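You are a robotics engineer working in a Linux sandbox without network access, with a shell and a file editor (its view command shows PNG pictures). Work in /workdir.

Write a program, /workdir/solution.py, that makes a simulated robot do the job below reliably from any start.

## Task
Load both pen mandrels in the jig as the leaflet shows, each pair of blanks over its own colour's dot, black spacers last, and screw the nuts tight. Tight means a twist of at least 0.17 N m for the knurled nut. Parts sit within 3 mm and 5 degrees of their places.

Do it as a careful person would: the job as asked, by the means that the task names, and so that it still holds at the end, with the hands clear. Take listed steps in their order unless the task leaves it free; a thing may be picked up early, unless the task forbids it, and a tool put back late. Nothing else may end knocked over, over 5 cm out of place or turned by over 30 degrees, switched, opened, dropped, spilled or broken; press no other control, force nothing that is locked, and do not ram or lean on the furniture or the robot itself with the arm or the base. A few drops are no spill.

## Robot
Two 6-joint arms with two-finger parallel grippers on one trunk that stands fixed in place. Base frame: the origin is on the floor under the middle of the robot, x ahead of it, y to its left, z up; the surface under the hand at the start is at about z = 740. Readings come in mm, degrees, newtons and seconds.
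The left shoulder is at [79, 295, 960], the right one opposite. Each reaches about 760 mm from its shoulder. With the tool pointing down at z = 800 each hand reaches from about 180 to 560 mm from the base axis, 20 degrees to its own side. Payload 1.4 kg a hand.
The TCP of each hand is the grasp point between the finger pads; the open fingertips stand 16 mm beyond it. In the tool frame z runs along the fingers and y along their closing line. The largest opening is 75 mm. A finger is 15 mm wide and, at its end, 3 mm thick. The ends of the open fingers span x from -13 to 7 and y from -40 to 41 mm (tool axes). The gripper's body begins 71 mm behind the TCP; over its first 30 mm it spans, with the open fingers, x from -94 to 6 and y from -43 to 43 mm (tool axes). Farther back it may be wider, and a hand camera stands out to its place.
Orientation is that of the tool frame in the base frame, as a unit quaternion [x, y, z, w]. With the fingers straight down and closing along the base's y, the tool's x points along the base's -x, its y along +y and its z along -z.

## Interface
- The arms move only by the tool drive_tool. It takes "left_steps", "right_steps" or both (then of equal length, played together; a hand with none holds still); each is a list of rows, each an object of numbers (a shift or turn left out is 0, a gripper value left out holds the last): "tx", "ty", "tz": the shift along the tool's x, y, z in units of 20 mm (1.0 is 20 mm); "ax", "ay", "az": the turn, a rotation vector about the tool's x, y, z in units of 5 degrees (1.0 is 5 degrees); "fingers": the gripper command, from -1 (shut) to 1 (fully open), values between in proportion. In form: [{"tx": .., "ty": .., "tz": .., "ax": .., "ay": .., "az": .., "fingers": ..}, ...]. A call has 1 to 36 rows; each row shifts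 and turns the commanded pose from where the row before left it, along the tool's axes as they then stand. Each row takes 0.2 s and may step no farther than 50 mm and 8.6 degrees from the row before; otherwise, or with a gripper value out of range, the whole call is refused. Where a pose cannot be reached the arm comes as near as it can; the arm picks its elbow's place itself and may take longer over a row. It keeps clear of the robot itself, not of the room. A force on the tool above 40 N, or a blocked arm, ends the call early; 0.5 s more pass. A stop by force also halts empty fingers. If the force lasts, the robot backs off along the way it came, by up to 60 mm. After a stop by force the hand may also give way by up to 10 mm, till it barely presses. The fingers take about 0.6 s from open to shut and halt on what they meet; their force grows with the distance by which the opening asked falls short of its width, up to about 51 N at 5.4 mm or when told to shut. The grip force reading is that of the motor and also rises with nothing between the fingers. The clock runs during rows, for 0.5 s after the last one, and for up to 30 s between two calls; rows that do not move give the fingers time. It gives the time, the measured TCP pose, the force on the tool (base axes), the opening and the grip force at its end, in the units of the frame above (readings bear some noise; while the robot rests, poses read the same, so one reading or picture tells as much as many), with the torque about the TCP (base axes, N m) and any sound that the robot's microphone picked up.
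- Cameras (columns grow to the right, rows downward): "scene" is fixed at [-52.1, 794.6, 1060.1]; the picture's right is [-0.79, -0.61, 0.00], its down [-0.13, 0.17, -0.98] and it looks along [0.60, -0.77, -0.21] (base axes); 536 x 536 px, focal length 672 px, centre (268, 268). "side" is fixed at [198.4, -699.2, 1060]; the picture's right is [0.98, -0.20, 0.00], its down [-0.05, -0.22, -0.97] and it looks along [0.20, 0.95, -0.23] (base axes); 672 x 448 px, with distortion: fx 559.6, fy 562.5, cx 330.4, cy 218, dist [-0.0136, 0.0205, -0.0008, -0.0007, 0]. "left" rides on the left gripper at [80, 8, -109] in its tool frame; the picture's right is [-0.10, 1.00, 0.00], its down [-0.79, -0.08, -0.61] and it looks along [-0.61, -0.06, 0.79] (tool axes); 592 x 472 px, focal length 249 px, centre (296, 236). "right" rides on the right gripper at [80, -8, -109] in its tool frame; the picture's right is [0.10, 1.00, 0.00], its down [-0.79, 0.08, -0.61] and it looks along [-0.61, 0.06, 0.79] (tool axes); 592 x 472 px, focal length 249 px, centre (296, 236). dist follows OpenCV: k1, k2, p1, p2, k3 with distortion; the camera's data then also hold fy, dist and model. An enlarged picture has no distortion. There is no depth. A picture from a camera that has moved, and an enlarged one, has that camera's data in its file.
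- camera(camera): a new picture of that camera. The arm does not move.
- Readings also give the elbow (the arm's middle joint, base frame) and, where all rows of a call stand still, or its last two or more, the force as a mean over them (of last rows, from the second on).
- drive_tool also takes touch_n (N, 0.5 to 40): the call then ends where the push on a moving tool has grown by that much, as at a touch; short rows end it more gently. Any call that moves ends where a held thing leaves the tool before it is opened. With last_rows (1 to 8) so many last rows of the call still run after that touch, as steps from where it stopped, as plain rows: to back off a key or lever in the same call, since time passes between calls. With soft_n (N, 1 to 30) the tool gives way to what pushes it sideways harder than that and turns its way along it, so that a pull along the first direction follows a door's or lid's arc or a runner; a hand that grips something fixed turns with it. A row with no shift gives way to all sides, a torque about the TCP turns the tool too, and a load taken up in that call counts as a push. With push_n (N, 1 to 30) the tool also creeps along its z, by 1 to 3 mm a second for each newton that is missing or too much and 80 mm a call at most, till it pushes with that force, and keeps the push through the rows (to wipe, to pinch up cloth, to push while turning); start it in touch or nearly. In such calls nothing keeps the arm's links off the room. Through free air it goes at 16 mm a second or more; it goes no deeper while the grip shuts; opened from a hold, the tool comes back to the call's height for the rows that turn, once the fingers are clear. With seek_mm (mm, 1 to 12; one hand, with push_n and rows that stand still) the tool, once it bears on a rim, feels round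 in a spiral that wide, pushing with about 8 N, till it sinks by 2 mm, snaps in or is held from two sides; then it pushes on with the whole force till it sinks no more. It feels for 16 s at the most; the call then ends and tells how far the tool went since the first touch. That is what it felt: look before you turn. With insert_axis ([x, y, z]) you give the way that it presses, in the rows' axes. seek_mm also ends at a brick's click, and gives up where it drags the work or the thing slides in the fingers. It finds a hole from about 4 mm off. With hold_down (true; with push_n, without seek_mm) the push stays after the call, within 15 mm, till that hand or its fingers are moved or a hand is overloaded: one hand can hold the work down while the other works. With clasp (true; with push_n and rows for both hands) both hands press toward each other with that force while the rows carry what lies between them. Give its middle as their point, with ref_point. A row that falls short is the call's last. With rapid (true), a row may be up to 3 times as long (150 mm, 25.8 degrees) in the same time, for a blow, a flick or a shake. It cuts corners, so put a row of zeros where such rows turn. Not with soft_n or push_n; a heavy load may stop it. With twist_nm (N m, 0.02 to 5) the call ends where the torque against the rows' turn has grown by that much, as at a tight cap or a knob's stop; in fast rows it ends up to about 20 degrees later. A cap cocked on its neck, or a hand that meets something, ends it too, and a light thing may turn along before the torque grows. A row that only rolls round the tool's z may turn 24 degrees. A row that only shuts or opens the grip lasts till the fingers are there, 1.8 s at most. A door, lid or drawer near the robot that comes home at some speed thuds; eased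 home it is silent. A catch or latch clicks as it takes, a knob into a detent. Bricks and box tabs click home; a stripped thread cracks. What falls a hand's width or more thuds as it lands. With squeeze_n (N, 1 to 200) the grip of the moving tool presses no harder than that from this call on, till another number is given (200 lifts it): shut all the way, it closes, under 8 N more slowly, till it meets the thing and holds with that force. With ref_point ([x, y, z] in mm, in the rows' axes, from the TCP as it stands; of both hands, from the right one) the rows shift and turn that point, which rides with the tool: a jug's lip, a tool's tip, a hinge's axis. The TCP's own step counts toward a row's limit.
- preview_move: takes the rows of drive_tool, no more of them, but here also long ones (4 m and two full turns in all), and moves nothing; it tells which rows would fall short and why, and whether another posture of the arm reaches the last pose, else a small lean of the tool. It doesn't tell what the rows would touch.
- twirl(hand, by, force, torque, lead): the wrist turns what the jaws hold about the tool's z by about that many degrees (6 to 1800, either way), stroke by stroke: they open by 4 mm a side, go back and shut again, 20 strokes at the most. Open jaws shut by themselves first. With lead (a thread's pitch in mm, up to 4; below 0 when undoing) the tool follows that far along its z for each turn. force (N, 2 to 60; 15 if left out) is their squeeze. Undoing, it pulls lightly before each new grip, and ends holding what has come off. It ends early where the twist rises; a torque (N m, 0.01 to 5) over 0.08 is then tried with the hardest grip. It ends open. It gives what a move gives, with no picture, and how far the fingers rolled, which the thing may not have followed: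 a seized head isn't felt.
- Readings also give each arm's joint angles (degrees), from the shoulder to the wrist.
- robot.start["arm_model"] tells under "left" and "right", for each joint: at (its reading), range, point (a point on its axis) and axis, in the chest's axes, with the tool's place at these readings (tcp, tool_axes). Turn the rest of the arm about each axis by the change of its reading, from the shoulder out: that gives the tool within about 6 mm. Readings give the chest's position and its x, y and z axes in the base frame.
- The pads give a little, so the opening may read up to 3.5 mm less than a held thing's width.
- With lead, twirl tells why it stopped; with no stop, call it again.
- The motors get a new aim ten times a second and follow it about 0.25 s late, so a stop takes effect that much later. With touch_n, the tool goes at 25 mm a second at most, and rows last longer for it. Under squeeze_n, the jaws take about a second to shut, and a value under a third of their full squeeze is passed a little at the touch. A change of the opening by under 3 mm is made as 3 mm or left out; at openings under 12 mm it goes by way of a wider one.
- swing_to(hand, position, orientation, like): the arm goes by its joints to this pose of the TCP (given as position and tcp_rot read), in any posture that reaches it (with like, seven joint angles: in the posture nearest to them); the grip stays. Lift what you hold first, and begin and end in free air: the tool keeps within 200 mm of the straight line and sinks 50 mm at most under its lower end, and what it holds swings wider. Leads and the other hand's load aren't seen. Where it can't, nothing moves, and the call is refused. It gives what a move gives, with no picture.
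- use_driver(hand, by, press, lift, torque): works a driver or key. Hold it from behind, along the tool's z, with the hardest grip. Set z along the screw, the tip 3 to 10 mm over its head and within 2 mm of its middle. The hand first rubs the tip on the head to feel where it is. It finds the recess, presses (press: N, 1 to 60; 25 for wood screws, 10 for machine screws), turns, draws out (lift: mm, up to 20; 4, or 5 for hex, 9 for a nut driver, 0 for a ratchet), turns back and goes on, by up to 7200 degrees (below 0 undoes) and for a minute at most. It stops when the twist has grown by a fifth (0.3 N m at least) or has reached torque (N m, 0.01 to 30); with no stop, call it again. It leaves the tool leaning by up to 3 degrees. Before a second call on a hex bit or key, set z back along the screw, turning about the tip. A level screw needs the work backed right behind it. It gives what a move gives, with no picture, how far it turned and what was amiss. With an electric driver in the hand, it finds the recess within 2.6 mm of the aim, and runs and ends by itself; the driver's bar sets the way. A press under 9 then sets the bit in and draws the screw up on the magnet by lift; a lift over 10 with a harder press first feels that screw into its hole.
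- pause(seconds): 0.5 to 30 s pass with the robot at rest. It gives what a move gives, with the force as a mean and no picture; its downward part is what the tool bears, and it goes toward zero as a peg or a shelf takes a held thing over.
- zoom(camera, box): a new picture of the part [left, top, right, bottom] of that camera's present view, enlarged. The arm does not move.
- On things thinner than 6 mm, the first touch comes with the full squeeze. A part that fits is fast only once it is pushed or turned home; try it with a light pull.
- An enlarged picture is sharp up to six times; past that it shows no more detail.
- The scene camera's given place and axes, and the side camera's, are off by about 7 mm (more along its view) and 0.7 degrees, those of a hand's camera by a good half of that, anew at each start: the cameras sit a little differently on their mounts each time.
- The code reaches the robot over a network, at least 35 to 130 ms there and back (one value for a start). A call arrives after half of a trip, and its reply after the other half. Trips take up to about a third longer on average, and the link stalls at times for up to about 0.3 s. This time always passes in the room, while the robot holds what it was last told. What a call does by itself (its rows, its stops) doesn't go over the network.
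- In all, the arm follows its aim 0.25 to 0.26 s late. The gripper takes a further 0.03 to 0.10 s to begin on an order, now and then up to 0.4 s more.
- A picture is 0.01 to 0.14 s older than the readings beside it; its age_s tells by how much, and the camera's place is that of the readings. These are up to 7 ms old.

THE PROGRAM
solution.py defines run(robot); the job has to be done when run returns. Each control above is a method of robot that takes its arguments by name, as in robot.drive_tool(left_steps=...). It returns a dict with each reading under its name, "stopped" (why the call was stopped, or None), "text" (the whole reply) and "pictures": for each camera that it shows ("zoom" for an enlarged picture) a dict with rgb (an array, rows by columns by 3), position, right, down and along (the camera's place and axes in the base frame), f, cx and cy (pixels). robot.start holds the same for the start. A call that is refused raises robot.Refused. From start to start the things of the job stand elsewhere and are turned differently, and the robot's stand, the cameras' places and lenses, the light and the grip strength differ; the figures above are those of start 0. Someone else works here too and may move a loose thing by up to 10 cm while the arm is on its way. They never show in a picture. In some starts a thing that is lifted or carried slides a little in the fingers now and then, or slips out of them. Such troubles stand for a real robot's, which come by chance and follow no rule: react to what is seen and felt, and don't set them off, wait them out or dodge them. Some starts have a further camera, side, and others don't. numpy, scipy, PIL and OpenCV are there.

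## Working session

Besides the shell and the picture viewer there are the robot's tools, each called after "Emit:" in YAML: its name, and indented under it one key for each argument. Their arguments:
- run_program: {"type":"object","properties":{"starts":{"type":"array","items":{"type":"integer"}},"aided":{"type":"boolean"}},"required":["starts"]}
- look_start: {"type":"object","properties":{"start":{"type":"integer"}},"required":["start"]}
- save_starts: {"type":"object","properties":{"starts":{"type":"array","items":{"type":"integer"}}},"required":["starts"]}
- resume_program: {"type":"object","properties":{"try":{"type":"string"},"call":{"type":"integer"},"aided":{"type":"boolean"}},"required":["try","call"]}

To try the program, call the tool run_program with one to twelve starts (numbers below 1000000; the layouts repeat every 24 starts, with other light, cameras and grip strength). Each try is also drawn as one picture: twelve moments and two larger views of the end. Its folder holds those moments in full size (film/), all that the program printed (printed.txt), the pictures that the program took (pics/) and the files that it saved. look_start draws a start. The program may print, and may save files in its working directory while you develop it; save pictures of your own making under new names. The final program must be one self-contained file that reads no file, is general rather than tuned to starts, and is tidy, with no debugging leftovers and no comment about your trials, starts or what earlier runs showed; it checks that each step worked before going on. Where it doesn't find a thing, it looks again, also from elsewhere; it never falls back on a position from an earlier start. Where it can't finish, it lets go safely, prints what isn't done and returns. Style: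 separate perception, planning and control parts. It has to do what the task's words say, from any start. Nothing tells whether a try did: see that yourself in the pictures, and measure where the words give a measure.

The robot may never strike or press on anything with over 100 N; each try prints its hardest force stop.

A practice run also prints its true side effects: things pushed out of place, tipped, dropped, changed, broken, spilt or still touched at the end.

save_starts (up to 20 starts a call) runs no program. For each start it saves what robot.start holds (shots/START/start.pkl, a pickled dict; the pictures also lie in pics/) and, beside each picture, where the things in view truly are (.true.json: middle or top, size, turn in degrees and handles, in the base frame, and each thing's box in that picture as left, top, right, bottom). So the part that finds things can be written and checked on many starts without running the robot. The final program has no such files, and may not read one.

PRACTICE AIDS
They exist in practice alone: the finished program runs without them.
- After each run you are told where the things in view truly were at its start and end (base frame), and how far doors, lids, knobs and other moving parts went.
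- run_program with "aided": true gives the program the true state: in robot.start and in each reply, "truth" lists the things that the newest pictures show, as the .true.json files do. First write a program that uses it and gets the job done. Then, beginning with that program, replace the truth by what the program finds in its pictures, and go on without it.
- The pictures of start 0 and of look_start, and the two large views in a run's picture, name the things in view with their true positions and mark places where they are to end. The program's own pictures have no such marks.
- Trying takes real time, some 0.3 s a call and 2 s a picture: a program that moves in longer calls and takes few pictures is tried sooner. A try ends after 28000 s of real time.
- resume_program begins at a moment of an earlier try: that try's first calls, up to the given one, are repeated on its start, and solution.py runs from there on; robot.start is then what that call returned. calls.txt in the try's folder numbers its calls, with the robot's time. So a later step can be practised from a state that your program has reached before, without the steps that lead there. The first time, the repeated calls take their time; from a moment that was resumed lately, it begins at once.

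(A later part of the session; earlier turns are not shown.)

```bash
cd /workdir; sed -n 420,790p src/b_perception.py
```

```text
    for held_at, swing in product(holds, swings):
        axes = turned(swing * hinge) @ mandrel.axes
        trial = replace(mandrel, at=pinch - held_at * axes[:, 2], axes=axes)
        if view.shows(trial.point([0, 0, SHANK])):
            tried.append(replace(slide(collar_of(trial), coarse, 6), feature=mandrel.feature))
    found = [locate(trial, view, 1.5, farther=0.0, tipping=2.0) for trial in sorted(tried, key=merit)[-3:]]
    return max(found, key=merit, default=replace(mandrel, score=0.0))


def find_hanging(mandrel, pinch, hinge, view):
    """A mandrel that hangs about plumb from the pinch, however it is turned and wherever it is held."""
    coarse, tried = view.reduced(min(1.0, 1.5 * view.depth(mandrel.middle) / view.focal)), []
    for held_at, swing in product(range(165, 236, 10), evenly(21, 3.5)):
        axes = turned(swing * hinge) @ mandrel.axes
        trial = replace(mandrel, at=pinch - held_at * axes[:, 2], axes=axes)
        tried.append(slide(trial, coarse, 11, turns=np.outer([-20, 0, 20], axes[:, 2])))
    found = [locate(trial, view, 2, 12 * trial.axes[:, 2], 0.0, 1.5) for trial in sorted(tried, key=lambda trial: -trial.score)[:4]]
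    return max(found, key=lambda trial: trial.score)


def shows_bare_rod(mandrel, pinch, view):
    """Whether the view shows nothing but rod far under the pinch."""
    low = mandrel.local(pinch)[2] - 76
    rod = replace(mandrel, feature=partial(rod_contour, low=low), pivot=low + 13)
    return slide(rod, view.reduced(min(1.0, 2.5 * view.depth(pinch) / view.focal)), 14, 1 + evenly(0.24, 0.06)).score > 0.75


@dataclass
class Fix:
    """A body as one look found it; its place is less sure along the line of sight than across it."""
    body: Body
    sight: np.ndarray
    along: float = 1.0
    view: View = None

    def weight(self, blur):
        """blur is how far the hand's readings may have strayed since the look."""
        across, along = 0.12 ** 2 + blur ** 2, self.along ** 2 + blur ** 2
        return np.eye(3) / across + np.outer(self.sight, self.sight) * (1 / along - 1 / across)


def combined(fixes, blur=0.8):
    """The body of the last fix, moved to the place that fits them all."""
    weights = np.array([fix.weight(blur * (fix is not fixes[-1])) for fix in fixes])
    places = np.array([fix.body.middle for fix in fixes])
    trust = np.ones(len(fixes))
    for _ in range(4):
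        place = np.linalg.solve(np.einsum("n,nij->ij", trust, weights), np.einsum("n,nij,nj->i", trust, weights, places))
        trust = 1 / (1 + np.einsum("ni,nij,nj->n", places - place, weights, places - place) / 5)
    return fixes[-1].body.moved(place - places[-1])


# ---- Colours ---------------------------------------------------------------------------

def tint(colour):
    """Brightness, yellowness and purpleness of a colour given as logarithms over the table's."""
    red, green, blue = np.moveaxis(colour, -1, 0)
    return (red + green + blue) / 3, (red + green) / 2 - blue, (red + blue) / 2 - green


def is_bare(light, yellow, purple):
    """Whether a tint is that of the table, lit or in shade."""
    return (light > -0.58) & (np.abs(yellow) < 0.17) & (np.abs(purple) < 0.08)


def table_colour(view):
    """The commonest pale, plain colour in the view."""
    colour = view.edges.colour[::6, ::6].reshape(-1, 3)
    light, yellow, purple = tint(colour)
    plain = np.linalg.norm(view.edges.direction[::6, ::6], axis=-1).ravel() < 0.3
    pale = plain & (light > np.percentile(light, 90) - 0.45) & (yellow < 0.4) & (np.abs(purple) < 0.15)
    return np.median(colour[pale] if pale.sum() > 20 else colour, 0)


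def colour_of(body, view):
    """The tint of a part against the table round it."""
    radius, height = PARTS[body.kind]
    toward = bearing(body.local(view.eye))
    inside = np.vstack([arc((radius + BORE_MOUTH) / 2, height, 10)]
                       + [arc(radius * 0.9, height * z, 5, toward, 55) for z in (0.3, 0.5, 0.7)])
    pixels = view.project(body.point(inside[:, :3]))
    shown = view.open_at(pixels)
    own = np.median(sample(view.edges.colour, pixels[shown] if shown.any() else pixels), 0)
    table = table_colour(view)
    rim = view.project(body.at + np.vstack([arc(radius + gap, 0, 16)[:, :3] for gap in (5, 11)]))
    around = sample(view.edges.colour, rim)
    bare = is_bare(*tint(around - table))
    return (*tint(own - (np.median(around[bare], 0) if bare.sum() > 5 else table)), bare.mean())


def kinds_for(light, yellow, purple):
    if yellow > 0.38 and purple < 0.05:
        return ("brass", "nut", "yellow")
    if purple > 0.17 and yellow < 0.2:
        return ("purple",)
    if abs(purple) < 0.14 and -0.25 < yellow < 0.33:
        return ("spacer",) if light < -0.8 else ("steel",)
    return ()


# ---- Finding the loose parts -----------------------------------------------------------

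def ring_kernel(radius):
    """Weights that sum up the edge directions round a circle."""
    half = int(radius + 2)
    x, y = np.meshgrid(*[np.arange(-half, half + 1.0)] * 2)
    band = np.maximum(0, 1 - np.abs(np.hypot(x, y) - radius) / 1.2)
    angle = 2 * np.arctan2(y, x)
    return [(band * wave(angle) / band.sum()).astype(np.float32) for wave in (np.cos, np.sin)]


def round_marks(view, height, cell=0.8, range_=520.0):
    """Pixels where a bore or a small round face may lie on a level plane."""
    border = np.stack(np.meshgrid(*[np.linspace(0, n, 24) for n in view.size]), -1).reshape(-1, 2)
    ground = view.at_height(border, height)
    ground = ground[level_distance(ground, view.eye) < range_]
    if len(ground) < 20:
        return np.zeros((0, 2))
    xs, ys = (np.arange(ground[:, k].min() - 10, ground[:, k].max() + 10, cell) for k in (0, 1))
    corner = np.array([xs[0], ys[0], height]) - view.eye
    lens = np.array([[view.focal, 0, view.centre[0]], [0, view.focal, view.centre[1]], [0, 0, 1]])
    warp = lens @ view.axes.T @ np.c_[[cell, 0, 0], [0, cell, 0], corner]
    plan = cv2.warpPerspective(cv2.GaussianBlur(view.rgb, (0, 0), 0.6), warp, (len(xs), len(ys)),
                               flags=cv2.INTER_LINEAR | cv2.WARP_INVERSE_MAP,
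                               borderMode=cv2.BORDER_REPLICATE)
    colour = np.log(plan.astype(np.float32) + 20)
    across, down = (cv2.Sobel(colour, -1, *order, scale=1 / 8) for order in ((1, 0), (0, 1)))
    add = np.ones((1, 3), np.float32)
    xx, yy, xy = (cv2.transform(p, add) for p in (across * across, down * down, across * down))
    total = xx + yy + view.edges.noise * 1.5
    cos, sin = (xx - yy) / total, 2 * xy / total

    def rings(*radii):
        return np.max([cv2.filter2D(cos, -1, a) + cv2.filter2D(sin, -1, b)
                       for a, b in (ring_kernel(r / cell) for r in radii)], 0)

    bore, rim = rings(3.4, 4.4), rings(6.3, 7.5)
    merit = np.maximum(np.maximum(bore, rim), 0.65 * (bore + rim))
    rows, columns = np.nonzero((merit > 0.5) & (merit == cv2.dilate(merit, np.ones((11, 11)))))
    order = np.argsort(-merit[rows, columns])[:70]
    places = np.c_[xs[columns], ys[rows], np.full(len(rows), height)][order]
    return view.project(places[view.shows(places) & (level_distance(places, view.eye) < range_)])


def settle(body, view, slack=0.1):
    """Fit a part in one view, letting its distance vary by the share slack, and rate it."""
    distance = np.linalg.norm(body.middle - view.eye)
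    spread = [slack * distance] * 3 + [0, 0, 20 if body.kind in BLANKS else 0]
    detail = 1 if view.focal / distance < 3 else 2
    body = fit(body, [view], spread, (3, 2, 2), detail)
    body.score = match(body, view, 1, 0.75) or 0.0
    *colour, bare = colour_of(body, view)
    if body.kind not in kinds_for(*colour) or bare < 0.3:
        body.score = 0.0
    return body


def find_parts(view, least=0.6):
    """The parts that stand on the table in this view."""
    table, found = table_colour(view), []
    for pixel in round_marks(view, TABLE + 12):
        face = view.project(view.at_height(pixel, TABLE + 12) + arc(5.8, 0, 12)[:, :3])
        light, yellow, purple = tint(np.median(sample(view.edges.colour, face), 0) - table)
        kinds = kinds_for(light, yellow, purple)
        if kinds == ("steel",):
            kinds += ("spacer",)
        if light > 0.1:                                  # a face that mirrors a lamp
            kinds = ("steel", "brass", "nut")
        tried = []
        for kind in kinds:
            height = PARTS[kind][1]
            body = Body(kind, view.at_height(pixel, TABLE + height) - height * UP)
            body = slide(body, view, 3, (0.92, 1.0, 1.08), np.outer(range(0, 90 if kind in BLANKS else 1, 10), UP))
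            if body.score > least - 0.25:
                tried.append(settle(body, view))
        found += sorted(tried, key=lambda b: -b.score)[:1]
    kept = []
    for body in sorted(found, key=lambda b: -b.score):
        pixel = view.project(body.middle)
        place = view.at_height(pixel, TABLE + body.height / 2)
        scale = view.depth(place) / view.depth(body.middle)
        body.at = place - UP * body.height / 2
        if body.score > least and 0.8 < scale < 1.25 and all(
                level_distance(body.at, other.at) > 12 for other in kept):
            kept.append(body)
    return kept


# ---- Finding a thing that has gone astray -----------------------------------------------

def find_patches(view):
    """The small things that stand out from the table in a view, as (pixel, kinds that they may be)."""
    contrast = np.abs(view.edges.colour - np.log(cv2.medianBlur(view.rgb, 81) + np.float32(20))).max(-1)
    light, yellow, purple = tint(view.edges.colour - table_colour(view))
    golden, violet = (yellow > 0.38) & (purple < 0.05), (purple > 0.17) & (yellow < 0.2)
    grey = (contrast > 0.14) & (cv2.dilate(np.uint8(golden | violet), np.ones((7, 7))) == 0)
    shown, bare, patches = view.mask == 0, is_bare(light, yellow, purple), []
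    sharp = shown & (view.edges.tensor[..., :2].sum(-1) > 4 * view.edges.noise)
    for kinds, blobs in (("brass", "nut", "yellow"), golden), (("purple",), violet), (("steel", "spacer", "mandrel"), grey):
        count, labels = cv2.connectedComponents(cv2.morphologyEx(np.uint8(blobs & shown), cv2.MORPH_CLOSE, np.ones((5, 5))))
        for label in np.flatnonzero(np.bincount(labels[sharp], minlength=count)[1:] > 25) + 1:
            rows, columns = np.nonzero(labels == label)
            pixel = np.average(np.c_[columns, rows], 0, 0.001 + contrast[rows, columns] ** 2)
            area = len(rows) * (view.depth(view.at_height(pixel, TABLE)) / view.focal) ** 2
            box = tuple(slice(max(index.min() - 12, 0), index.max() + 13) for index in (rows, columns))
            around = shown[box] & (labels[box] != label)
            ground = light[box][around & bare[box]]
            if (40 < area < 9000 and len(ground) > 0.4 * around.sum()
                    and (blobs is not grey or np.median(ground) - np.percentile(light[rows, columns], 8) > 0.33)):
                patches.append((pixel, kinds))
    return patches


def resting_poses(kind):
    """The ways in which a thing can rest at the origin of the table; one that lies has its y downward."""
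    if kind == "mandrel":
        body, rest, angles = replace(shank_of(Body(kind, np.zeros(3))), pivot=59.0), COLLAR_FLAT, np.arange(0.0, 360, 8)
    else:
        body, rest, angles = Body(kind, np.zeros(3)), PARTS[kind][0], np.arange(0.0, 180, 10)
    lying = [body.moved(rest * UP - body.middle, turn_of(yawed(angle) @ turned([-90, 0, 0]))) for angle in angles]
    return lying + [body.moved(0.0, angle * UP) for angle in range(0, 90 if kind in BLANKS else 1 if kind in PARTS else 60, 10)]


def identify(kind, view, place):
    """The likeliest pose of a thing of this kind that rests on the table, and is seen toward place."""
    fineness, radius = (1.0, 42) if kind == "mandrel" else (2.0, 20)
    coarse, pixel, tried = view.reduced(min(1.0, fineness * view.depth(place) / view.focal)), view.project(place), []
    for body in resting_poses(kind):
        body = body.moved(view.at_height(pixel, TABLE + body.middle[2]) - body.middle)
        tried.append((slide(body, coarse, radius, detail=int(fineness)), body.middle[2]))
    found = []
    for rough, height in sorted(tried, key=lambda pair: -pair[0].score)[:4]:
        body = locate(rough, view, 2, 6 * UP * (rough.lying or kind in (*BLANKS, "mandrel")))
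        rests = view.at_height(view.project(body.middle), height)
        found.append(body.moved(rests - body.middle))
        found[-1].score *= abs(view.depth(rests) / view.depth(body.middle) - 1) < 0.12
    best = max(found, key=lambda body: body.score)
    best.score *= kind == "mandrel" or kind in kinds_for(*colour_of(best, view)[:3])
    return best


def agree(a, b):
    """Whether two finds are the same thing in the same pose."""
    along = a.axes[:, 2] @ b.axes[:, 2]
    return a.kind == b.kind and level_distance(a.middle, b.middle) < 14 and (abs(along) if a.kind in PARTS else along) > 0.9


# ---- Finding the jig and the mandrels --------------------------------------------------

def views_of(body, views):
    cuts = [view.cut(contour(body, view.eye)[0]) for view in views]
    return [cut for cut in cuts if cut is not None]


def confirm(body, views, spread, reaches=(6, 4, 3, 2)):
    """Fit a body to all views that show it, and rate it by the better half of them."""
    cuts = views_of(body, views)
    body = fit(body, cuts, spread, reaches)
    scores = sorted(match(body, cut, 1, 0.3) or 0.0 for cut in cuts)
    body.score = float(np.mean(scores[len(scores) // 2:])) if scores else 0.0
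    return body


def dots(view):
    """Places on the level of the jig's plate where the view shows a yellow or a purple dot."""
    _, yellow, purple = tint(view.edges.colour - table_colour(view))
    places = []
    for blobs in ((yellow > 0.75) & (purple < -0.2), (purple > 0.25) & (yellow < 0.1)):
        _, _, stats, pixels = cv2.connectedComponentsWithStats(blobs.astype(np.uint8))
        corners = view.at_height(pixels[1:, None] + [[0, 0], [1, 0], [0, 1]], TABLE + JIG_HEIGHT)
        cell = np.abs(np.cross(corners[:, 1] - corners[:, 0], corners[:, 2] - corners[:, 0])[:, 2])
        share = stats[1:, cv2.CC_STAT_AREA] * cell / (np.pi * DOT_RADIUS ** 2)
        places.append(corners[(share > 0.5) & (share < 1.7), 0])
    view.forget()
    return places


def find_jig(views):
    """The jig, with its y toward the purple dot; None if it is not seen."""
    tried = []
    for view in views:
        for yellow, purple in product(*dots(view)):
            if abs(level_distance(yellow, purple) - 2 * SOCKET_OFFSET) < 8:
                for side in (1, -1):
                    axes = yawed(bearing(purple - yellow) - 90 * side)
                    at = (yellow + purple) / 2 + axes @ [DOT_OFFSET, 0, -JIG_HEIGHT]
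                    jig = fit(Body("jig", at, axes), [view], [4, 4, 4, 0, 0, 3], (6, 4, 3, 2))
                    jig.score, jig.colours = match(jig, view, 1, 0.5) or 0.0, ("yellow", "purple")[::side]
                    tried.append(jig)
        view.forget()
    best = max(tried, key=lambda jig: jig.score, default=None)
    return confirm(best, views, [4, 4, 3, 0, 0, 3]) if best and best.score > 0.5 else None


def find_rods(views, count, cell=3.0):
    """The likeliest places of upright mandrels, voted for by the upright edges in the views."""
    xs, ys = np.arange(*AREA[0], cell), np.arange(*AREA[1], cell)
    grid = np.stack(np.meshgrid(xs, ys, [0.0], indexing="ij"), -1).reshape(-1, 3).astype(np.float32)
    votes, chances = np.zeros(len(grid)), np.zeros(len(grid))
    for view in views:
        blurred = cv2.GaussianBlur(view.edges.direction, (0, 0), 2.5)
        near = np.nonzero(view.shows(grid + (TABLE + 110) * UP))[0]
        for height in np.arange(90, 200, 12):
            pixels, normals = view.trace(grid[near] + (TABLE + height) * UP, UP)
            shown, (x, y), seen = view.open_at(pixels), normals.T, sample(blurred, pixels)
            votes[near] += shown * np.clip(seen[:, 0] * (x * x - y * y) + 2 * seen[:, 1] * x * y, 0, 0.5)
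            chances[near] += shown
        view.forget()
    merit = (votes / (chances + 8)).reshape(len(xs), len(ys))
    peaks = np.flatnonzero(merit == cv2.dilate(merit, np.ones((13, 13))))
    return grid[peaks[np.argsort(-merit.ravel()[peaks])[:count]]]


def find_mandrels(views):
    """The two mandrels and their rack; None if they are not seen."""
    rods = [confirm(Body("mandrel", place + (TABLE + RACK_SEAT) * UP), views, [3, 3, 0, 0, 0, 0])
            for place in find_rods(views, 6)]
    pairs = [(a, b) for a, b in combinations(rods, 2)
             if min(a.score, b.score) > 0.4 and abs(level_distance(a.at, b.at) - RACK_PITCH) < 7]
    if not pairs:
        return None
    a, b = max(pairs, key=lambda pair: pair[0].score + pair[1].score)
    axes = yawed(bearing(b.at - a.at))
    return replace(a, axes=axes), replace(b, axes=axes), Body("rack", (a.at + b.at) / 2 - RACK_SEAT * UP, axes)


# ---- Other things on the table ---------------------------------------------------------

def find_clutter(views, explained, cell=4.0):
    """Circles (place, radius) over the large patches that no view shows as bare table."""
    xs, ys = np.arange(AREA[0][0] + 60, AREA[0][1], cell), np.arange(*AREA[1], cell)
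    cells = np.stack(np.meshgrid(xs, ys, TABLE, indexing="ij"), -1)[:, :, 0]
    seen, bare = np.zeros(cells.shape[:2], bool), explained(cells)
    for view in views:
        pixels = view.project(cells)
        shown = (view.shows(cells) & (pixels[..., 1] < 0.8 * view.size[1])
                 & (level_distance(cells, view.eye) < 2.5 * (view.eye[2] - TABLE)))
        seen |= shown
        bare |= shown & is_bare(*tint(sample(view.edges.colour, pixels) - table_colour(view)))
        view.forget()
    covered = cv2.medianBlur((seen & ~bare).astype(np.uint8), 5)
    depth, circles = cv2.distanceTransform(np.pad(covered, 1), cv2.DIST_L2, 5)[1:-1, 1:-1] * cell, []
    while depth.max() > 18 and len(circles) < 14:
        index = np.unravel_index(depth.argmax(), depth.shape)
        circles.append((cells[index], depth[index]))
        depth[level_distance(cells, cells[index]) + depth < depth[index] + 14] = 0
    return circles


# ---- The hand's own fingertips ---------------------------------------------------------

def find_fingertips(views, expected):
    """Pixels of the two dark fingertips, in views that differ only in what lies behind them."""
    grey = np.percentile([cv2.cvtColor(view.rgb, cv2.COLOR_RGB2GRAY) for view in views], 80, axis=0)
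    tips = []
    for column, row in expected.astype(int):
        top, left = max(row - 60, 0), column - 70
        patch = grey[top:, left:column + 70]
        dark, light = np.percentile(patch, 3), np.median(patch)
        cover = np.clip((light - patch) / (light - dark) * 1.6 - 0.3, 0, 1)
        _, labels = cv2.connectedComponents((cover > 0.5).astype(np.uint8))
        finger = labels == np.bincount(labels[-1], minlength=2)[1:].argmax() + 1
        cover *= cv2.dilate(finger.astype(np.uint8), np.ones((3, 3)))
        if not 200 < cover.sum() < 6000:
            return None
        end = np.interp(30.0, cover.sum(1).cumsum(), np.arange(len(cover)) + 0.5)
        cap = cover[:int(end) + 6].sum(0)
        tips.append([left + cap @ np.arange(len(cap)) / cap.sum(), top + end])
    return np.array(tips)
```

```bash
cd /workdir; cat src/g_skills.py
```

```text
# ======================================================================================
# Skills
# ======================================================================================

LOOSE_SQUEEZE, USUAL_SQUEEZE, FULL_SQUEEZE = 1, 22, 200
SQUEEZE = {"mandrel": FULL_SQUEEZE, "nut": 30}
SNUG, TIGHT = 0.13, 0.28                                 # N m; the job asks for 0.17 at least
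NUT_GAP = 46.0
CARRIED = TABLE + JIG_HEIGHT + 14                        # the height of a carried mandrel's lower end
HIGHEST_HOLD = 148.0                                     # on a mandrel; from higher, its hexagon is out of sight
HANGING_HOLD = 172.0                                     # from here up, its tip clears the palm of an upright hand
READY = 7.0                                              # over the tip, which a held part then leaves in sight


def tip_of(stack, bare=MANDREL - 40):
    """A mandrel with the piece to aim by: its tip, or the spacer right under it."""
    if stack.needs == "nut":
        low = stack.filled - HEIGHTS["spacer"]
        return replace(stack.bodies[0], feature=partial(raised_contour, kind="spacer", low=low), pivot=low + 8)
    return replace(stack.bodies[0], feature=partial(tip_contour, bare=max(bare, stack.filled + 2)), pivot=MANDREL - 6)


class Worker:
    """What one arm can do with the parts."""

    def __init__(self, arm, world):
        self.arm, self.world = arm, world

    # ---- Looking

    def look(self, body, radius, turning=(0, 0, 0), farther=0.03, least=0.55, held=False):
        """A close look at a body that lies within radius mm of where it is thought to be."""
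        arm = self.arm
        view = arm.close_view(contour(body, arm.frame.eye)[0], radius)
        screens = [other for other in self.world.of_kind("mandrel", *PARTS) if level_distance(other.at, body.at) > 14
                   and level_distance(other.at, view.eye) < level_distance(body.at, view.eye)]
        for screen in screens + [arm.held] if arm.load and not held else screens:
            for hull in hulls_of(screen):
                view.hide(hull)
        found = locate(body, view, radius, turning, farther, 1.5 * (held and body.height > 30))
        if found.score < least:
            raise Unseen(f"the {body.kind} is not seen where it should be")
        return Fix(found, unit(found.middle - view.eye), 1.0 if body.kind in PARTS or body.feature else 2.0, view)

    def holds(self):
        load = self.arm.load
        return load is not None and width_of(load) - 4 < self.arm.gap < width_of(load, 45 * (load.kind in BLANKS)) + 2.5

    @property
    def held_at(self):
        """How far from its lower end the mandrel is held."""
        return self.arm.load.local(ROD_PINCH)[2]

    def find_held_mandrel(self, sunk):
        arm, hangs = self.arm, self.held_at > HANGING_HOLD
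        held = collar_of(arm.held, SOCKET_DEPTH + 2) if sunk and not hangs else shank_of(arm.held)
        pinch, hinge = held.point(self.held_at * UP), arm.pose[:3, 1]
        if hangs:
            view = arm.close_view(pinch - np.outer([100, 225], held.axes[:, 2]), 40)
            found = find_hanging(held, pinch, hinge, view)
        else:
            view = arm.close_view(pinch - np.outer([20, 105], held.axes[:, 2]), 22)
            found = locate(held, view, 4, farther=0.0, tipping=1.5)
            if found.score < 0.65:
                found = max(found, find_collar(held, pinch, hinge, view, range(85, 170, 4), evenly(24, 6)),
                            key=lambda body: body.score)
            if found.score < 0.5 and shows_bare_rod(held, pinch, view):
                raise Slid("the mandrel has slid through the fingers")
        if found.score < 0.5:
            raise Unseen("the mandrel is not seen in the hand")
        return Fix(found, unit(found.middle - view.eye))

    def find_held_part(self, turning):
        """Look for the part where it was, then where it may have slid or swung to."""
        held, pads = self.arm.held, self.arm.pose[:3, 1]
        axis, clear = held.axes[:, 2], 0.48 if held.kind == "steel" else 0.58
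        fixes = [self.look(held, 6, turning * axis, farther=0.0, least=0.0, held=True)]
        for swing in (0, 18):
            if fixes[-1].body.score > clear:
                break
            rough = self.look(held.moved(-5 * UP), 15, swing * pads, least=0.0, held=True).body
            fixes.append(self.look(rough, 4, swing / 4 * pads, farther=0.0, least=0.0, held=True))
            fixes[-1].body.score -= 0.08 * bool(swing)
        fix = max(fixes, key=lambda each: each.body.score)
        if fix.body.score < clear - 0.15:
            raise Unseen(f"the {held.kind} is not seen in the hand")
        return fix

    def look_at_load(self, turning=0.0, sunk=False):
        """Correct where the held thing sits between the fingers."""
        arm = self.arm
        if not self.holds():
            raise Trouble(f"the {arm.load.kind} is not in the hand")
        fix = self.find_held_mandrel(sunk) if arm.load.kind == "mandrel" else self.find_held_part(turning)
        found, axis = fix.body, arm.held.axes[:, 2]
        if found.axes[:, 2] @ axis > 0.998:              # unless it has swung, the grip tells its distance too
            expected = arm.held.moved(axis * ((found.at - arm.held.at) @ axis))
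            expected.pivot = found.pivot
            blend = combined([Fix(expected, fix.sight, 0.5), replace(fix, along=1.0)], 0.5)
            found = found.moved(fix.sight * ((blend.middle - found.middle) @ fix.sight))
        print("   load", (found.at - arm.held.at).round(1), turn_of(found.axes @ arm.held.axes.T).round(1), "%.2f" % found.score)
        arm.load = found.posed(np.linalg.inv(arm.pose) @ found.pose)

    def watch_mandrel(self):
        """A mandrel that slides stays between the fingers, so only a look tells."""
        before = self.held_at
        try:
            self.look_at_load()
        except Slid:
            raise
        except Unseen:
            return
        if self.held_at > min(before + 8, HIGHEST_HOLD):
            raise Slid("the mandrel has slid in the fingers")

    def carry(self, pose):
        """Take the held thing through free air, to this pose of the tool."""
        self.arm.travel(self.arm.reach(pose), self.watch_mandrel if self.arm.load.kind == "mandrel" else None)

    def holding(self, pose):
        """The tool's pose that puts the held thing at this one."""
        return pose @ np.linalg.inv(self.arm.load.pose)

    # ---- Taking

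    def close_on(self, body, grip):
        """Shut the fingers, which pull the body into line with their pads."""
        arm = self.arm
        arm.shut(SQUEEZE.get(body.kind, USUAL_SQUEEZE))
        if not width_of(body) - 4 < arm.gap < width_of(body, 45 * bool(grip.askew)) + 2.5:
            raise Trouble(f"the fingers did not close on the {body.kind} as they should")
        load = body.posed(np.linalg.inv(arm.pose) @ body.pose)
        pinch = load.point([0, 0, grip.height])
        axes = turned(np.degrees(np.cross(load.axes[:, 2], unit(load.axes[:, 2] * [1, 0, 1])))) @ load.axes
        askew = wrap(bearing(axes[1]), 90) * (body.kind in BLANKS and not grip.askew)
        arm.load = replace(load, at=pinch * [1, 0, 1] - grip.height * axes[:, 2], axes=axes @ yawed(askew))

    def lift(self, part, grip, height):
        """Raise a part just gripped; if it has slid in the fingers, set it back."""
        arm = self.arm
        arm.straight(shifted(arm.pose, height * UP))
        self.look_at_load(45 * bool(grip.askew))
        if arm.load.local(grip.pinch)[2] > part.height + 1.5:
            arm.straight(shifted(arm.pose, min(part.middle[2] - arm.held.middle[2], 0) * UP), step=7)
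            arm.open(arm.gap + 2 * JAW_ROOM)
            self.world.bodies.append(part)
            arm.back_off()
            raise Retry(f"the {part.kind} slid in the fingers")

    def raise_mandrel(self):
        """Lift the held mandrel over rack and jig."""
        arm = self.arm
        for _ in range(3):
            arm.straight(shifted(arm.pose, max(CARRIED - arm.held.at[2], 0) * UP))
            self.look_at_load()
            if self.held_at > HIGHEST_HOLD:
                break
            if arm.held.at[2] > CARRIED - 8:
                return
        raise Slid("the mandrel has slid too far in the fingers")

    def hang_mandrel(self, *way):
        """Ease the grip, go this way and stand the hand up, so that the mandrel swings to hang under it."""
        arm, yaw, held_at = self.arm, self.arm.held.yaw, max(self.held_at, HANGING_HOLD + 1)
        arm.shut(LOOSE_SQUEEZE)
        arm.straight(*way, hanging_pose(arm, (arm.pose, *way)[-1]))
        arm.shut(FULL_SQUEEZE)
        plumb = pose_of(carried(arm.pose, np.array([ROD_PINCH]))[0] - held_at * UP, yawed(yaw))
        arm.load = arm.load.posed(np.linalg.inv(arm.pose) @ plumb)

    def come_from_the_side(self, mandrel, grip, azimuth):
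        """Put the open fingers round a standing mandrel; returns it as it was seen."""
        arm, tool = self.arm, grip.tool(azimuth)
        arm.open(30)
        arm.travel(arm.reach(shifted(mandrel.pose @ tool, -STAND_OFF * forward(mandrel.pose @ tool))))
        fixes = [self.look(collar_of(mandrel), 12, 6 * UP)]
        arm.straight(fixes[0].body.pose @ tool)
        found = combined(fixes + [self.look(fixes[0].body, 5, 3 * UP)])
        arm.settle(found.pose @ tool, 1.0, 2.5)
        return found

    def come_from_above(self, part, grip, azimuth):
        """Put the open fingers round a thing on the table; returns it as it was seen."""
        arm, tool, hover = self.arm, grip.tool(azimuth), hover_height(part, grip) * UP
        turning = UP * (10 if part.lying else 4 * (part.kind in BLANKS))
        if part.kind == "mandrel":
            part = replace(part, feature=partial(tip_contour, bare=MANDREL - 70), pivot=grip.height)
        arm.open(width_of(part, grip.askew) + 2 * JAW_ROOM)
        arm.travel(arm.reach(shifted(part.pose @ tool, hover)))
        fixes = [self.look(part, 12, turning)]
        found = combined([Fix(part, UP, 0.0), *fixes], 3.0)
        arm.settle(shifted(found.pose @ tool, hover), 2.0, 6.0, 2.0)
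        arm.straight(arm.above(found.pose @ tool, 5), step=7)
        for _ in range(3):
            with suppress(Trouble):                      # from this low, a neighbour may hide it
                fixes.append(self.look(found, 5, farther=0.0, least=0.45))
                found = combined(fixes)
            ready = arm.above(found.pose @ tool, 5)
            if np.hypot(*arm.miss(ready)[:2]) < 1.5:
                break
            arm.settle(ready, 1.1, 2.5, 1.5)
        arm.nod(0.5 - arm.miss(found.pose @ tool)[2])
        print("   pick", arm.miss(found.pose @ tool)[:3])
        return found

    def take(self, body, grip, azimuth):
        arm, standing_mandrel = self.arm, body.kind == "mandrel" and not body.lying
        found = (self.come_from_the_side if standing_mandrel else self.come_from_above)(body, grip, azimuth)
        body.at, body.axes = found.at, found.axes
        if np.linalg.norm(arm.miss(found.pose @ grip.tool(azimuth))[:3]) > 6:
            raise Retry(f"the fingers do not get round the {body.kind}")
        self.close_on(found, grip)
        self.world.bodies.remove(body)
        if standing_mandrel:
            self.raise_mandrel()
        elif body.kind == "mandrel":
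            self.hang_mandrel(*shifted(raised(arm.pose, body, grip.height), 6 * UP))
        else:
            self.lift(body, grip, hover_height(body, grip) + 10)

    # ---- Fitting

    def upright_at(self, place, azimuth):
        """The pose of the held thing, upright at a place, with the fingers pointing along azimuth."""
        own = np.linalg.inv(self.arm.load.pose)
        return pose_of(place, yawed(azimuth - bearing(forward(own))))

    def bring(self, pose, step=6.0):
        """Move the held thing straight to a pose; returns how far above it the thing stays."""
        self.arm.straight(self.holding(pose), step=step)
        return self.arm.held.at[2] - pose[2, 3]

    def retreat(self):
        self.arm.straight(shifted(self.arm.pose, -STAND_OFF * forward(self.arm.pose)))

    def let_go(self):
        self.arm.open(width_of(self.arm.load) + 2 * JAW_ROOM + 2)
        self.retreat()

    def standing_at(self, spot, azimuth):
        """The tool's pose that stands the held part on a spot; where the hand can't get so low, the part leans."""
        part, tool = self.arm.load, self.holding(self.upright_at(np.zeros(3), azimuth))
        lean = max(np.degrees(np.arccos(-tool[2, 2])) - steepest(part), 0)
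        return pose_of(spot + PARTS[part.kind][0] * np.sin(np.radians(lean)) * UP, turned(lean * heading(azimuth + 90))) @ tool

    def put_down(self, spot, grip, azimuth):
        arm, hover = self.arm, (self.arm.load.height - grip.height + 27) * UP
        self.carry(shifted(self.standing_at(spot, azimuth), hover))
        with suppress(Unseen):                           # the table stops it in any case
            self.look_at_load()
        goal = self.standing_at(spot, azimuth)
        arm.straight(arm.above(goal, 6), step=7)
        arm.nod(3 - arm.miss(goal)[2])
        part = Body(arm.load.kind, arm.held.at * [1, 1, 0] + TABLE * UP, yawed(arm.held.yaw))
        arm.open(width_of(part, grip.askew) + 2 * JAW_ROOM)
        arm.straight(shifted(arm.pose, hover), step=7)
        found = self.look(part, 9, 6 * UP * (part.kind in BLANKS)).body
        self.world.bodies.append(replace(found, at=found.at * [1, 1, 0] + TABLE * UP))

    def enter(self, mouth):
        """Feel the held mandrel's taper into a hole."""
        arm = self.arm
        self.carry(self.holding(shifted(mouth, 14 * UP)))
        for offset in feeling_round(2.5):
            self.look_at_load()
            arm.settle(self.holding(shifted(mouth, offset + 3 * UP)), 0.8, 3.0, point=arm.load.at)
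            if self.bring(shifted(mouth, offset - 22 * UP)) < 6.5:
                return
            self.bring(shifted(mouth, offset + 4 * UP))
        raise Trouble("the mandrel does not enter its hole")

    def stand_on_table(self):
        """Stand the held mandrel on a free spot."""
        arm = self.arm
        arm.straight(shifted(arm.pose, max(CARRIED - arm.held.at[2], 0) * UP))
        pose = parking_pose(arm, self.world)
        if pose is None:
            raise Barred("there is no place to stand the mandrel on")
        arm.travel(arm.reach(self.holding(shifted(pose, (CARRIED - TABLE) * UP))))
        self.bring(shifted(pose, 12 * UP))
        with suppress(Unseen):
            self.look_at_load()
        arm.settle(self.holding(shifted(pose, 8 * UP)), 4.0, 4.0, point=arm.load.at, tries=5)
        for depth in range(0, 70, 6):
            left = self.bring(shifted(pose, -depth * UP)) + depth
            print("   lower", depth, "%.1f" % left, arm.held.at.round(1), arm.held.axes[:, 2])
            if left > 5:
                break
        return Body("mandrel", arm.held.at * [1, 1, 0] + TABLE * UP, yawed(arm.held.yaw))

    def set_mandrel_aside(self):
        """Let go of a mandrel where it stands safely, so that it can be gripped anew."""
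        arm, hole = self.arm, None
        try:
            self.look_at_load(sunk=True)
            if arm.held.at[2] < TABLE + RACK_HEIGHT - 15 and self.held_at < HANGING_HOLD:
                hole = hole_under(self.world, arm.held.at)
        except Slid:                                     # it may reach down to the table
            longest = np.clip(arm.pose[2, 3] - TABLE, self.held_at, MANDREL)
            arm.load = arm.load.moved((self.held_at - longest) * arm.load.axes[:, 2])
            hole = hole_under(self.world, arm.pose[:3, 3])
            if hole is None:
                arm.straight(shifted(arm.pose, (CARRIED - TABLE) * UP))
                self.hang_mandrel()
                self.look_at_load()
        except Unseen:
            pass
        self.world.bodies.append(self.stand_on_table() if hole is None else Body("mandrel", hole, yawed(arm.held.yaw)))
        arm.open(FULL_GAP / 2)
        self.retreat()

    def find_socket(self, stack, tool):
        """Place a socket by looking past the held mandrel on both sides."""
        socket, ahead, fixes = Body("socket", stack.socket, self.world.jig.axes), forward(tool), []
        left = np.cross(UP, ahead) * np.sign(np.cross(UP, ahead) @ (self.arm.pose - tool)[:3, 3])
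        for side in (45, -45):
            self.carry(shifted(tool, side * left - 70 * ahead))
            fixes.append(self.look(socket, 9))
        return combined(fixes)

    def insert_mandrel(self, stack, azimuth):
        arm, jig = self.arm, self.world.jig
        axes = self.upright_at(stack.socket, azimuth)[:3, :3]
        axes = yawed(wrap(jig.yaw - bearing(axes[:, 0]), 60)) @ axes
        socket = self.find_socket(stack, self.holding(pose_of(stack.socket + 18 * UP, axes)))
        self.enter(pose_of(socket.at, axes))
        mandrel = Body("mandrel", socket.at - (SHANK + SOCKET_DEPTH) * UP, jig.axes)
        for twist in (0, 5, -5, 10, -10, 18, -18, 0):
            if self.bring(pose_of(mandrel.at - 4 * UP, yawed(twist) @ axes)) < 7.5:
                break
            self.look_at_load(sunk=True)
        self.look_at_load(sunk=True)
        found = arm.held
        print("   stand", (found.point(COLLAR_TOP * UP) - mandrel.point(COLLAR_TOP * UP)).round(1))
        if np.linalg.norm((found.point(SHANK * UP) - mandrel.point(SHANK * UP)) / [7, 7, 2 * SOCKET_DEPTH]) > 1:
            raise Trouble("the mandrel is not in its socket")
        self.world.bodies.append(mandrel)
        self.let_go()
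        with suppress(Unseen):
            found = self.look(collar_of(mandrel, SOCKET_DEPTH + 2), 14, 30 * UP, least=0.45).body
        if found.at[2] - mandrel.at[2] > 5:
            mandrel.at, mandrel.axes = mandrel.at + SOCKET_DEPTH * UP, yawed(found.yaw)
            raise Retry("the mandrel stands too high in its socket")
        stack.bodies.append(mandrel)

    def aim_at_tip(self, stack, azimuth, offset, fixes):
        """Hold the part over the rod, from where a nod puts it on the tip."""
        arm = self.arm
        for attempt in range(8):
            tip = combined(fixes)
            ready = arm.above(self.holding(self.upright_at(tip.top + offset, azimuth)), READY)
            miss = arm.miss(ready, arm.load.at)
            if attempt == 0:
                arm.straight(ready)
                self.look_at_load()
            elif np.hypot(*miss[:2]) < 0.7 + 0.05 * attempt and abs(miss[2]) < 2.5:
                break
            else:
                arm.settle(ready, 0.55, 2.0, 2.0, point=arm.load.at, tries=8)
            fixes.append(self.look(tip, 5, least=0.25))
        stack.shift(tip.top - stack.bodies[0].top)

    def engage(self, stack, azimuth):
        """Put the held part's bore over the rod's tip; a part that meets the tip slides ahead on it."""
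        arm = self.arm
        self.carry(self.holding(self.upright_at(stack.bodies[0].top + 26 * UP, azimuth)))
        for ahead in (-0.4, -1.5, -0.4, -3.0, 1.5):
            fixes = [self.look(tip_of(stack), 8, least=0.25)]
            self.aim_at_tip(stack, azimuth, ahead * heading(azimuth), fixes)
            top = stack.bodies[0].top
            arm.nod(arm.held.at[2] - top[2] + 9)
            print("   engage", ahead, arm.held.at - top, np.array([(f.body.top - top) @ f.sight for f in fixes]).round(1))
            if top[2] - arm.held.at[2] > 4.5 and level_distance(top, arm.held.at) < 5:
                return
            arm.nod(-16)
        raise Trouble(f"the {arm.load.kind} does not go onto the rod")

    def see_seated(self, stack, part):
        """Enter a part in its stack once it is seen to sit there."""
        arm, pose = self.arm, self.arm.pose
        for aside in (0, 25, -25):
            with suppress(Trouble):
                if aside:
                    arm.travel(arm.reach(shifted(pose, aside * pose[:3, 1] - 15 * forward(pose))))
                found = self.look(part, 7, 45 * UP * (part.kind in BLANKS), least=0.42).body
                print("   seated %.2f" % found.score, found.at - part.at, "yaw %.0f" % wrap(found.yaw - self.world.jig.yaw, 90))
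                if abs(found.at[2] - part.at[2]) < 5:
                    stack.bodies.append(part)
                    return self.world.bodies.append(part)
        raise Unseen(f"the {part.kind} is not seen on the rod")

    def look_on_rod(self, stack, kind, grip, azimuth):
        """A part that was lost at the rod may have slid down it."""
        part = Body(kind, np.zeros(3), yawed(azimuth))
        part.at = stack.bodies[0].point(NUT_START * UP) if kind == "nut" else stack.seat(part)
        tool = pose_of(part.at, np.eye(3)) @ grip.tool(azimuth)
        rise = max(stack.entry(part)[2] - part.at[2] - 80, 0)
        self.arm.travel(self.arm.reach(shifted(tool, rise * UP - STAND_OFF * forward(tool))))
        with suppress(Unseen):
            self.see_seated(stack, part)

    def thread_part(self, stack, azimuth):
        """Lead the held part down the rod as far as the hand can go, and let it slide home."""
        arm = self.arm
        self.engage(stack, azimuth)
        top, seat = stack.bodies[0].top, stack.seat(arm.load)
        start, part = self.holding(self.upright_at(top, azimuth)), arm.load.posed(self.upright_at(seat, azimuth))
        depth = free_depth(arm, start, top[2] - seat[2] - 2, self.world)
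        arm.straight(shifted(start, -min(depth, part.height + THREAD + 4) * UP))
        apart = 0.0
        with suppress(Unseen):
            apart = level_distance(self.look(tip_of(stack, MANDREL), 12, least=0.4).body.top, arm.held.top)
        print("   apart %.1f" % apart)
        if apart > 6.5:
            arm.straight(shifted(start, 2 * READY * UP))
            raise Trouble(f"the {part.kind} went past the rod")
        with suppress(Stopped):
            arm.straight(shifted(start, -depth * UP))
        print("   lowered", "%.0f of %.0f" % (depth, top[2] - seat[2]), arm.miss(shifted(start, -depth * UP))[:3].round(1))
        self.let_go()
        self.see_seated(stack, part)

    # ---- The nut

    def start_nut(self, stack, azimuth):
        """Slide the nut down to where the thread takes it, and give it its first turn."""
        arm = self.arm
        self.engage(stack, azimuth)
        seat = stack.bodies[0].point([0, 0, NUT_START])
        nut, start = arm.load.posed(self.upright_at(seat, azimuth)), self.holding(self.upright_at(seat - UP, azimuth))
        with suppress(Stopped):
            arm.nod(arm.held.at[2] - seat[2] + 3)
            arm.swing(start, seat, 0, max(free_turn(arm, start, seat, self.world.solids(stack.bodies)), -90), twist_nm=SNUG)
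        arm.open(NUT_GAP)
        arm.swing(start, seat, -arm.miss(start)[5], 0, 8)
        self.retreat()
        self.see_seated(stack, nut)

    def wrench(self, start, centre):
        """Turn a snug nut in small steps; returns the greatest twist that two readings agreed on."""
        arm = self.arm
        arm.swing(start, centre, 0, -6, 3)
        idle = max(0.02, arm.twist)
        arm.shut(FULL_SQUEEZE)
        twists, gaps = [0.0], []
        for angle in np.arange(-6, -50, -2.0):
            arm.swing(start, centre, angle, angle - 2)
            twists.append(arm.twist - idle)
            gaps.append(arm.gap)
            if twists[-1] > TIGHT:
                arm.send([{}])
                twists[-1] = min(twists[-1], arm.twist - idle + 0.03)
            if twists[-1] > TIGHT or arm.gap < 2 * PARTS["nut"][0] - 4:
                break
        print("   wrench idle %.2f" % idle, np.array(twists), np.array(gaps))
        return max(twists)

    def line_up(self, stack, tool, look):
        """Put the open fingers round the nut; returns the tool's pose."""
        arm, nut = self.arm, stack.bodies[-1]
        if look:
            arm.resync()
            with suppress(Unseen):
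                stack.shift((self.look(nut, 4, farther=0.0, least=0.35).body.at - nut.at) * [0.5, 0.5, 1])
        arm.settle(nut.pose @ tool, 1.8, 3.0, 2.0, tries=5)
        return nut.pose @ tool

    def screw_down(self, stack, grip, azimuth):
        """Turn the nut stroke by stroke till it is snug, then wrench it tight."""
        arm, nut, tool = self.arm, stack.bodies[-1], grip.tool(azimuth)
        nut.axes = np.eye(3)
        arm.open(NUT_GAP)
        arm.travel(arm.reach(shifted(nut.pose @ tool, -STAND_OFF * forward(tool))))
        stack.shift(self.look(nut, 8, least=0.35).body.at - nut.at)
        arm.straight(nut.pose @ tool)
        sweep = free_turn(arm, nut.pose @ tool, nut.at, self.world.solids(stack.bodies))
        twist = 0.0
        for stroke in range(12 + int(8 * 360 / max(-sweep, 30))):
            start = self.line_up(stack, tool, twist > SNUG or stroke % 3 == 0)
            try:
                if twist >= SNUG:
                    twist = self.wrench(start, nut.at)
                else:
                    arm.shut(USUAL_SQUEEZE)
                    arm.swing(start, nut.at, 0, sweep, twist_nm=SNUG)
            except Stopped:
                twist = SNUG
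            angle = -arm.miss(start)[5]
            print("   stroke", stroke, "%.0f" % angle, arm.gap, "%.2f" % twist, "over spacer %.1f" % (nut.at[2] - stack.bodies[-2].top[2]))
            nut.at = nut.at + angle / 360 * PITCH * UP
            arm.open(NUT_GAP)
            arm.swing(start, nut.at, angle, 0, 8)
            if twist > TIGHT:
                stack.tight = True
                return self.retreat()
        raise Trouble("the nut does not get tight")
```

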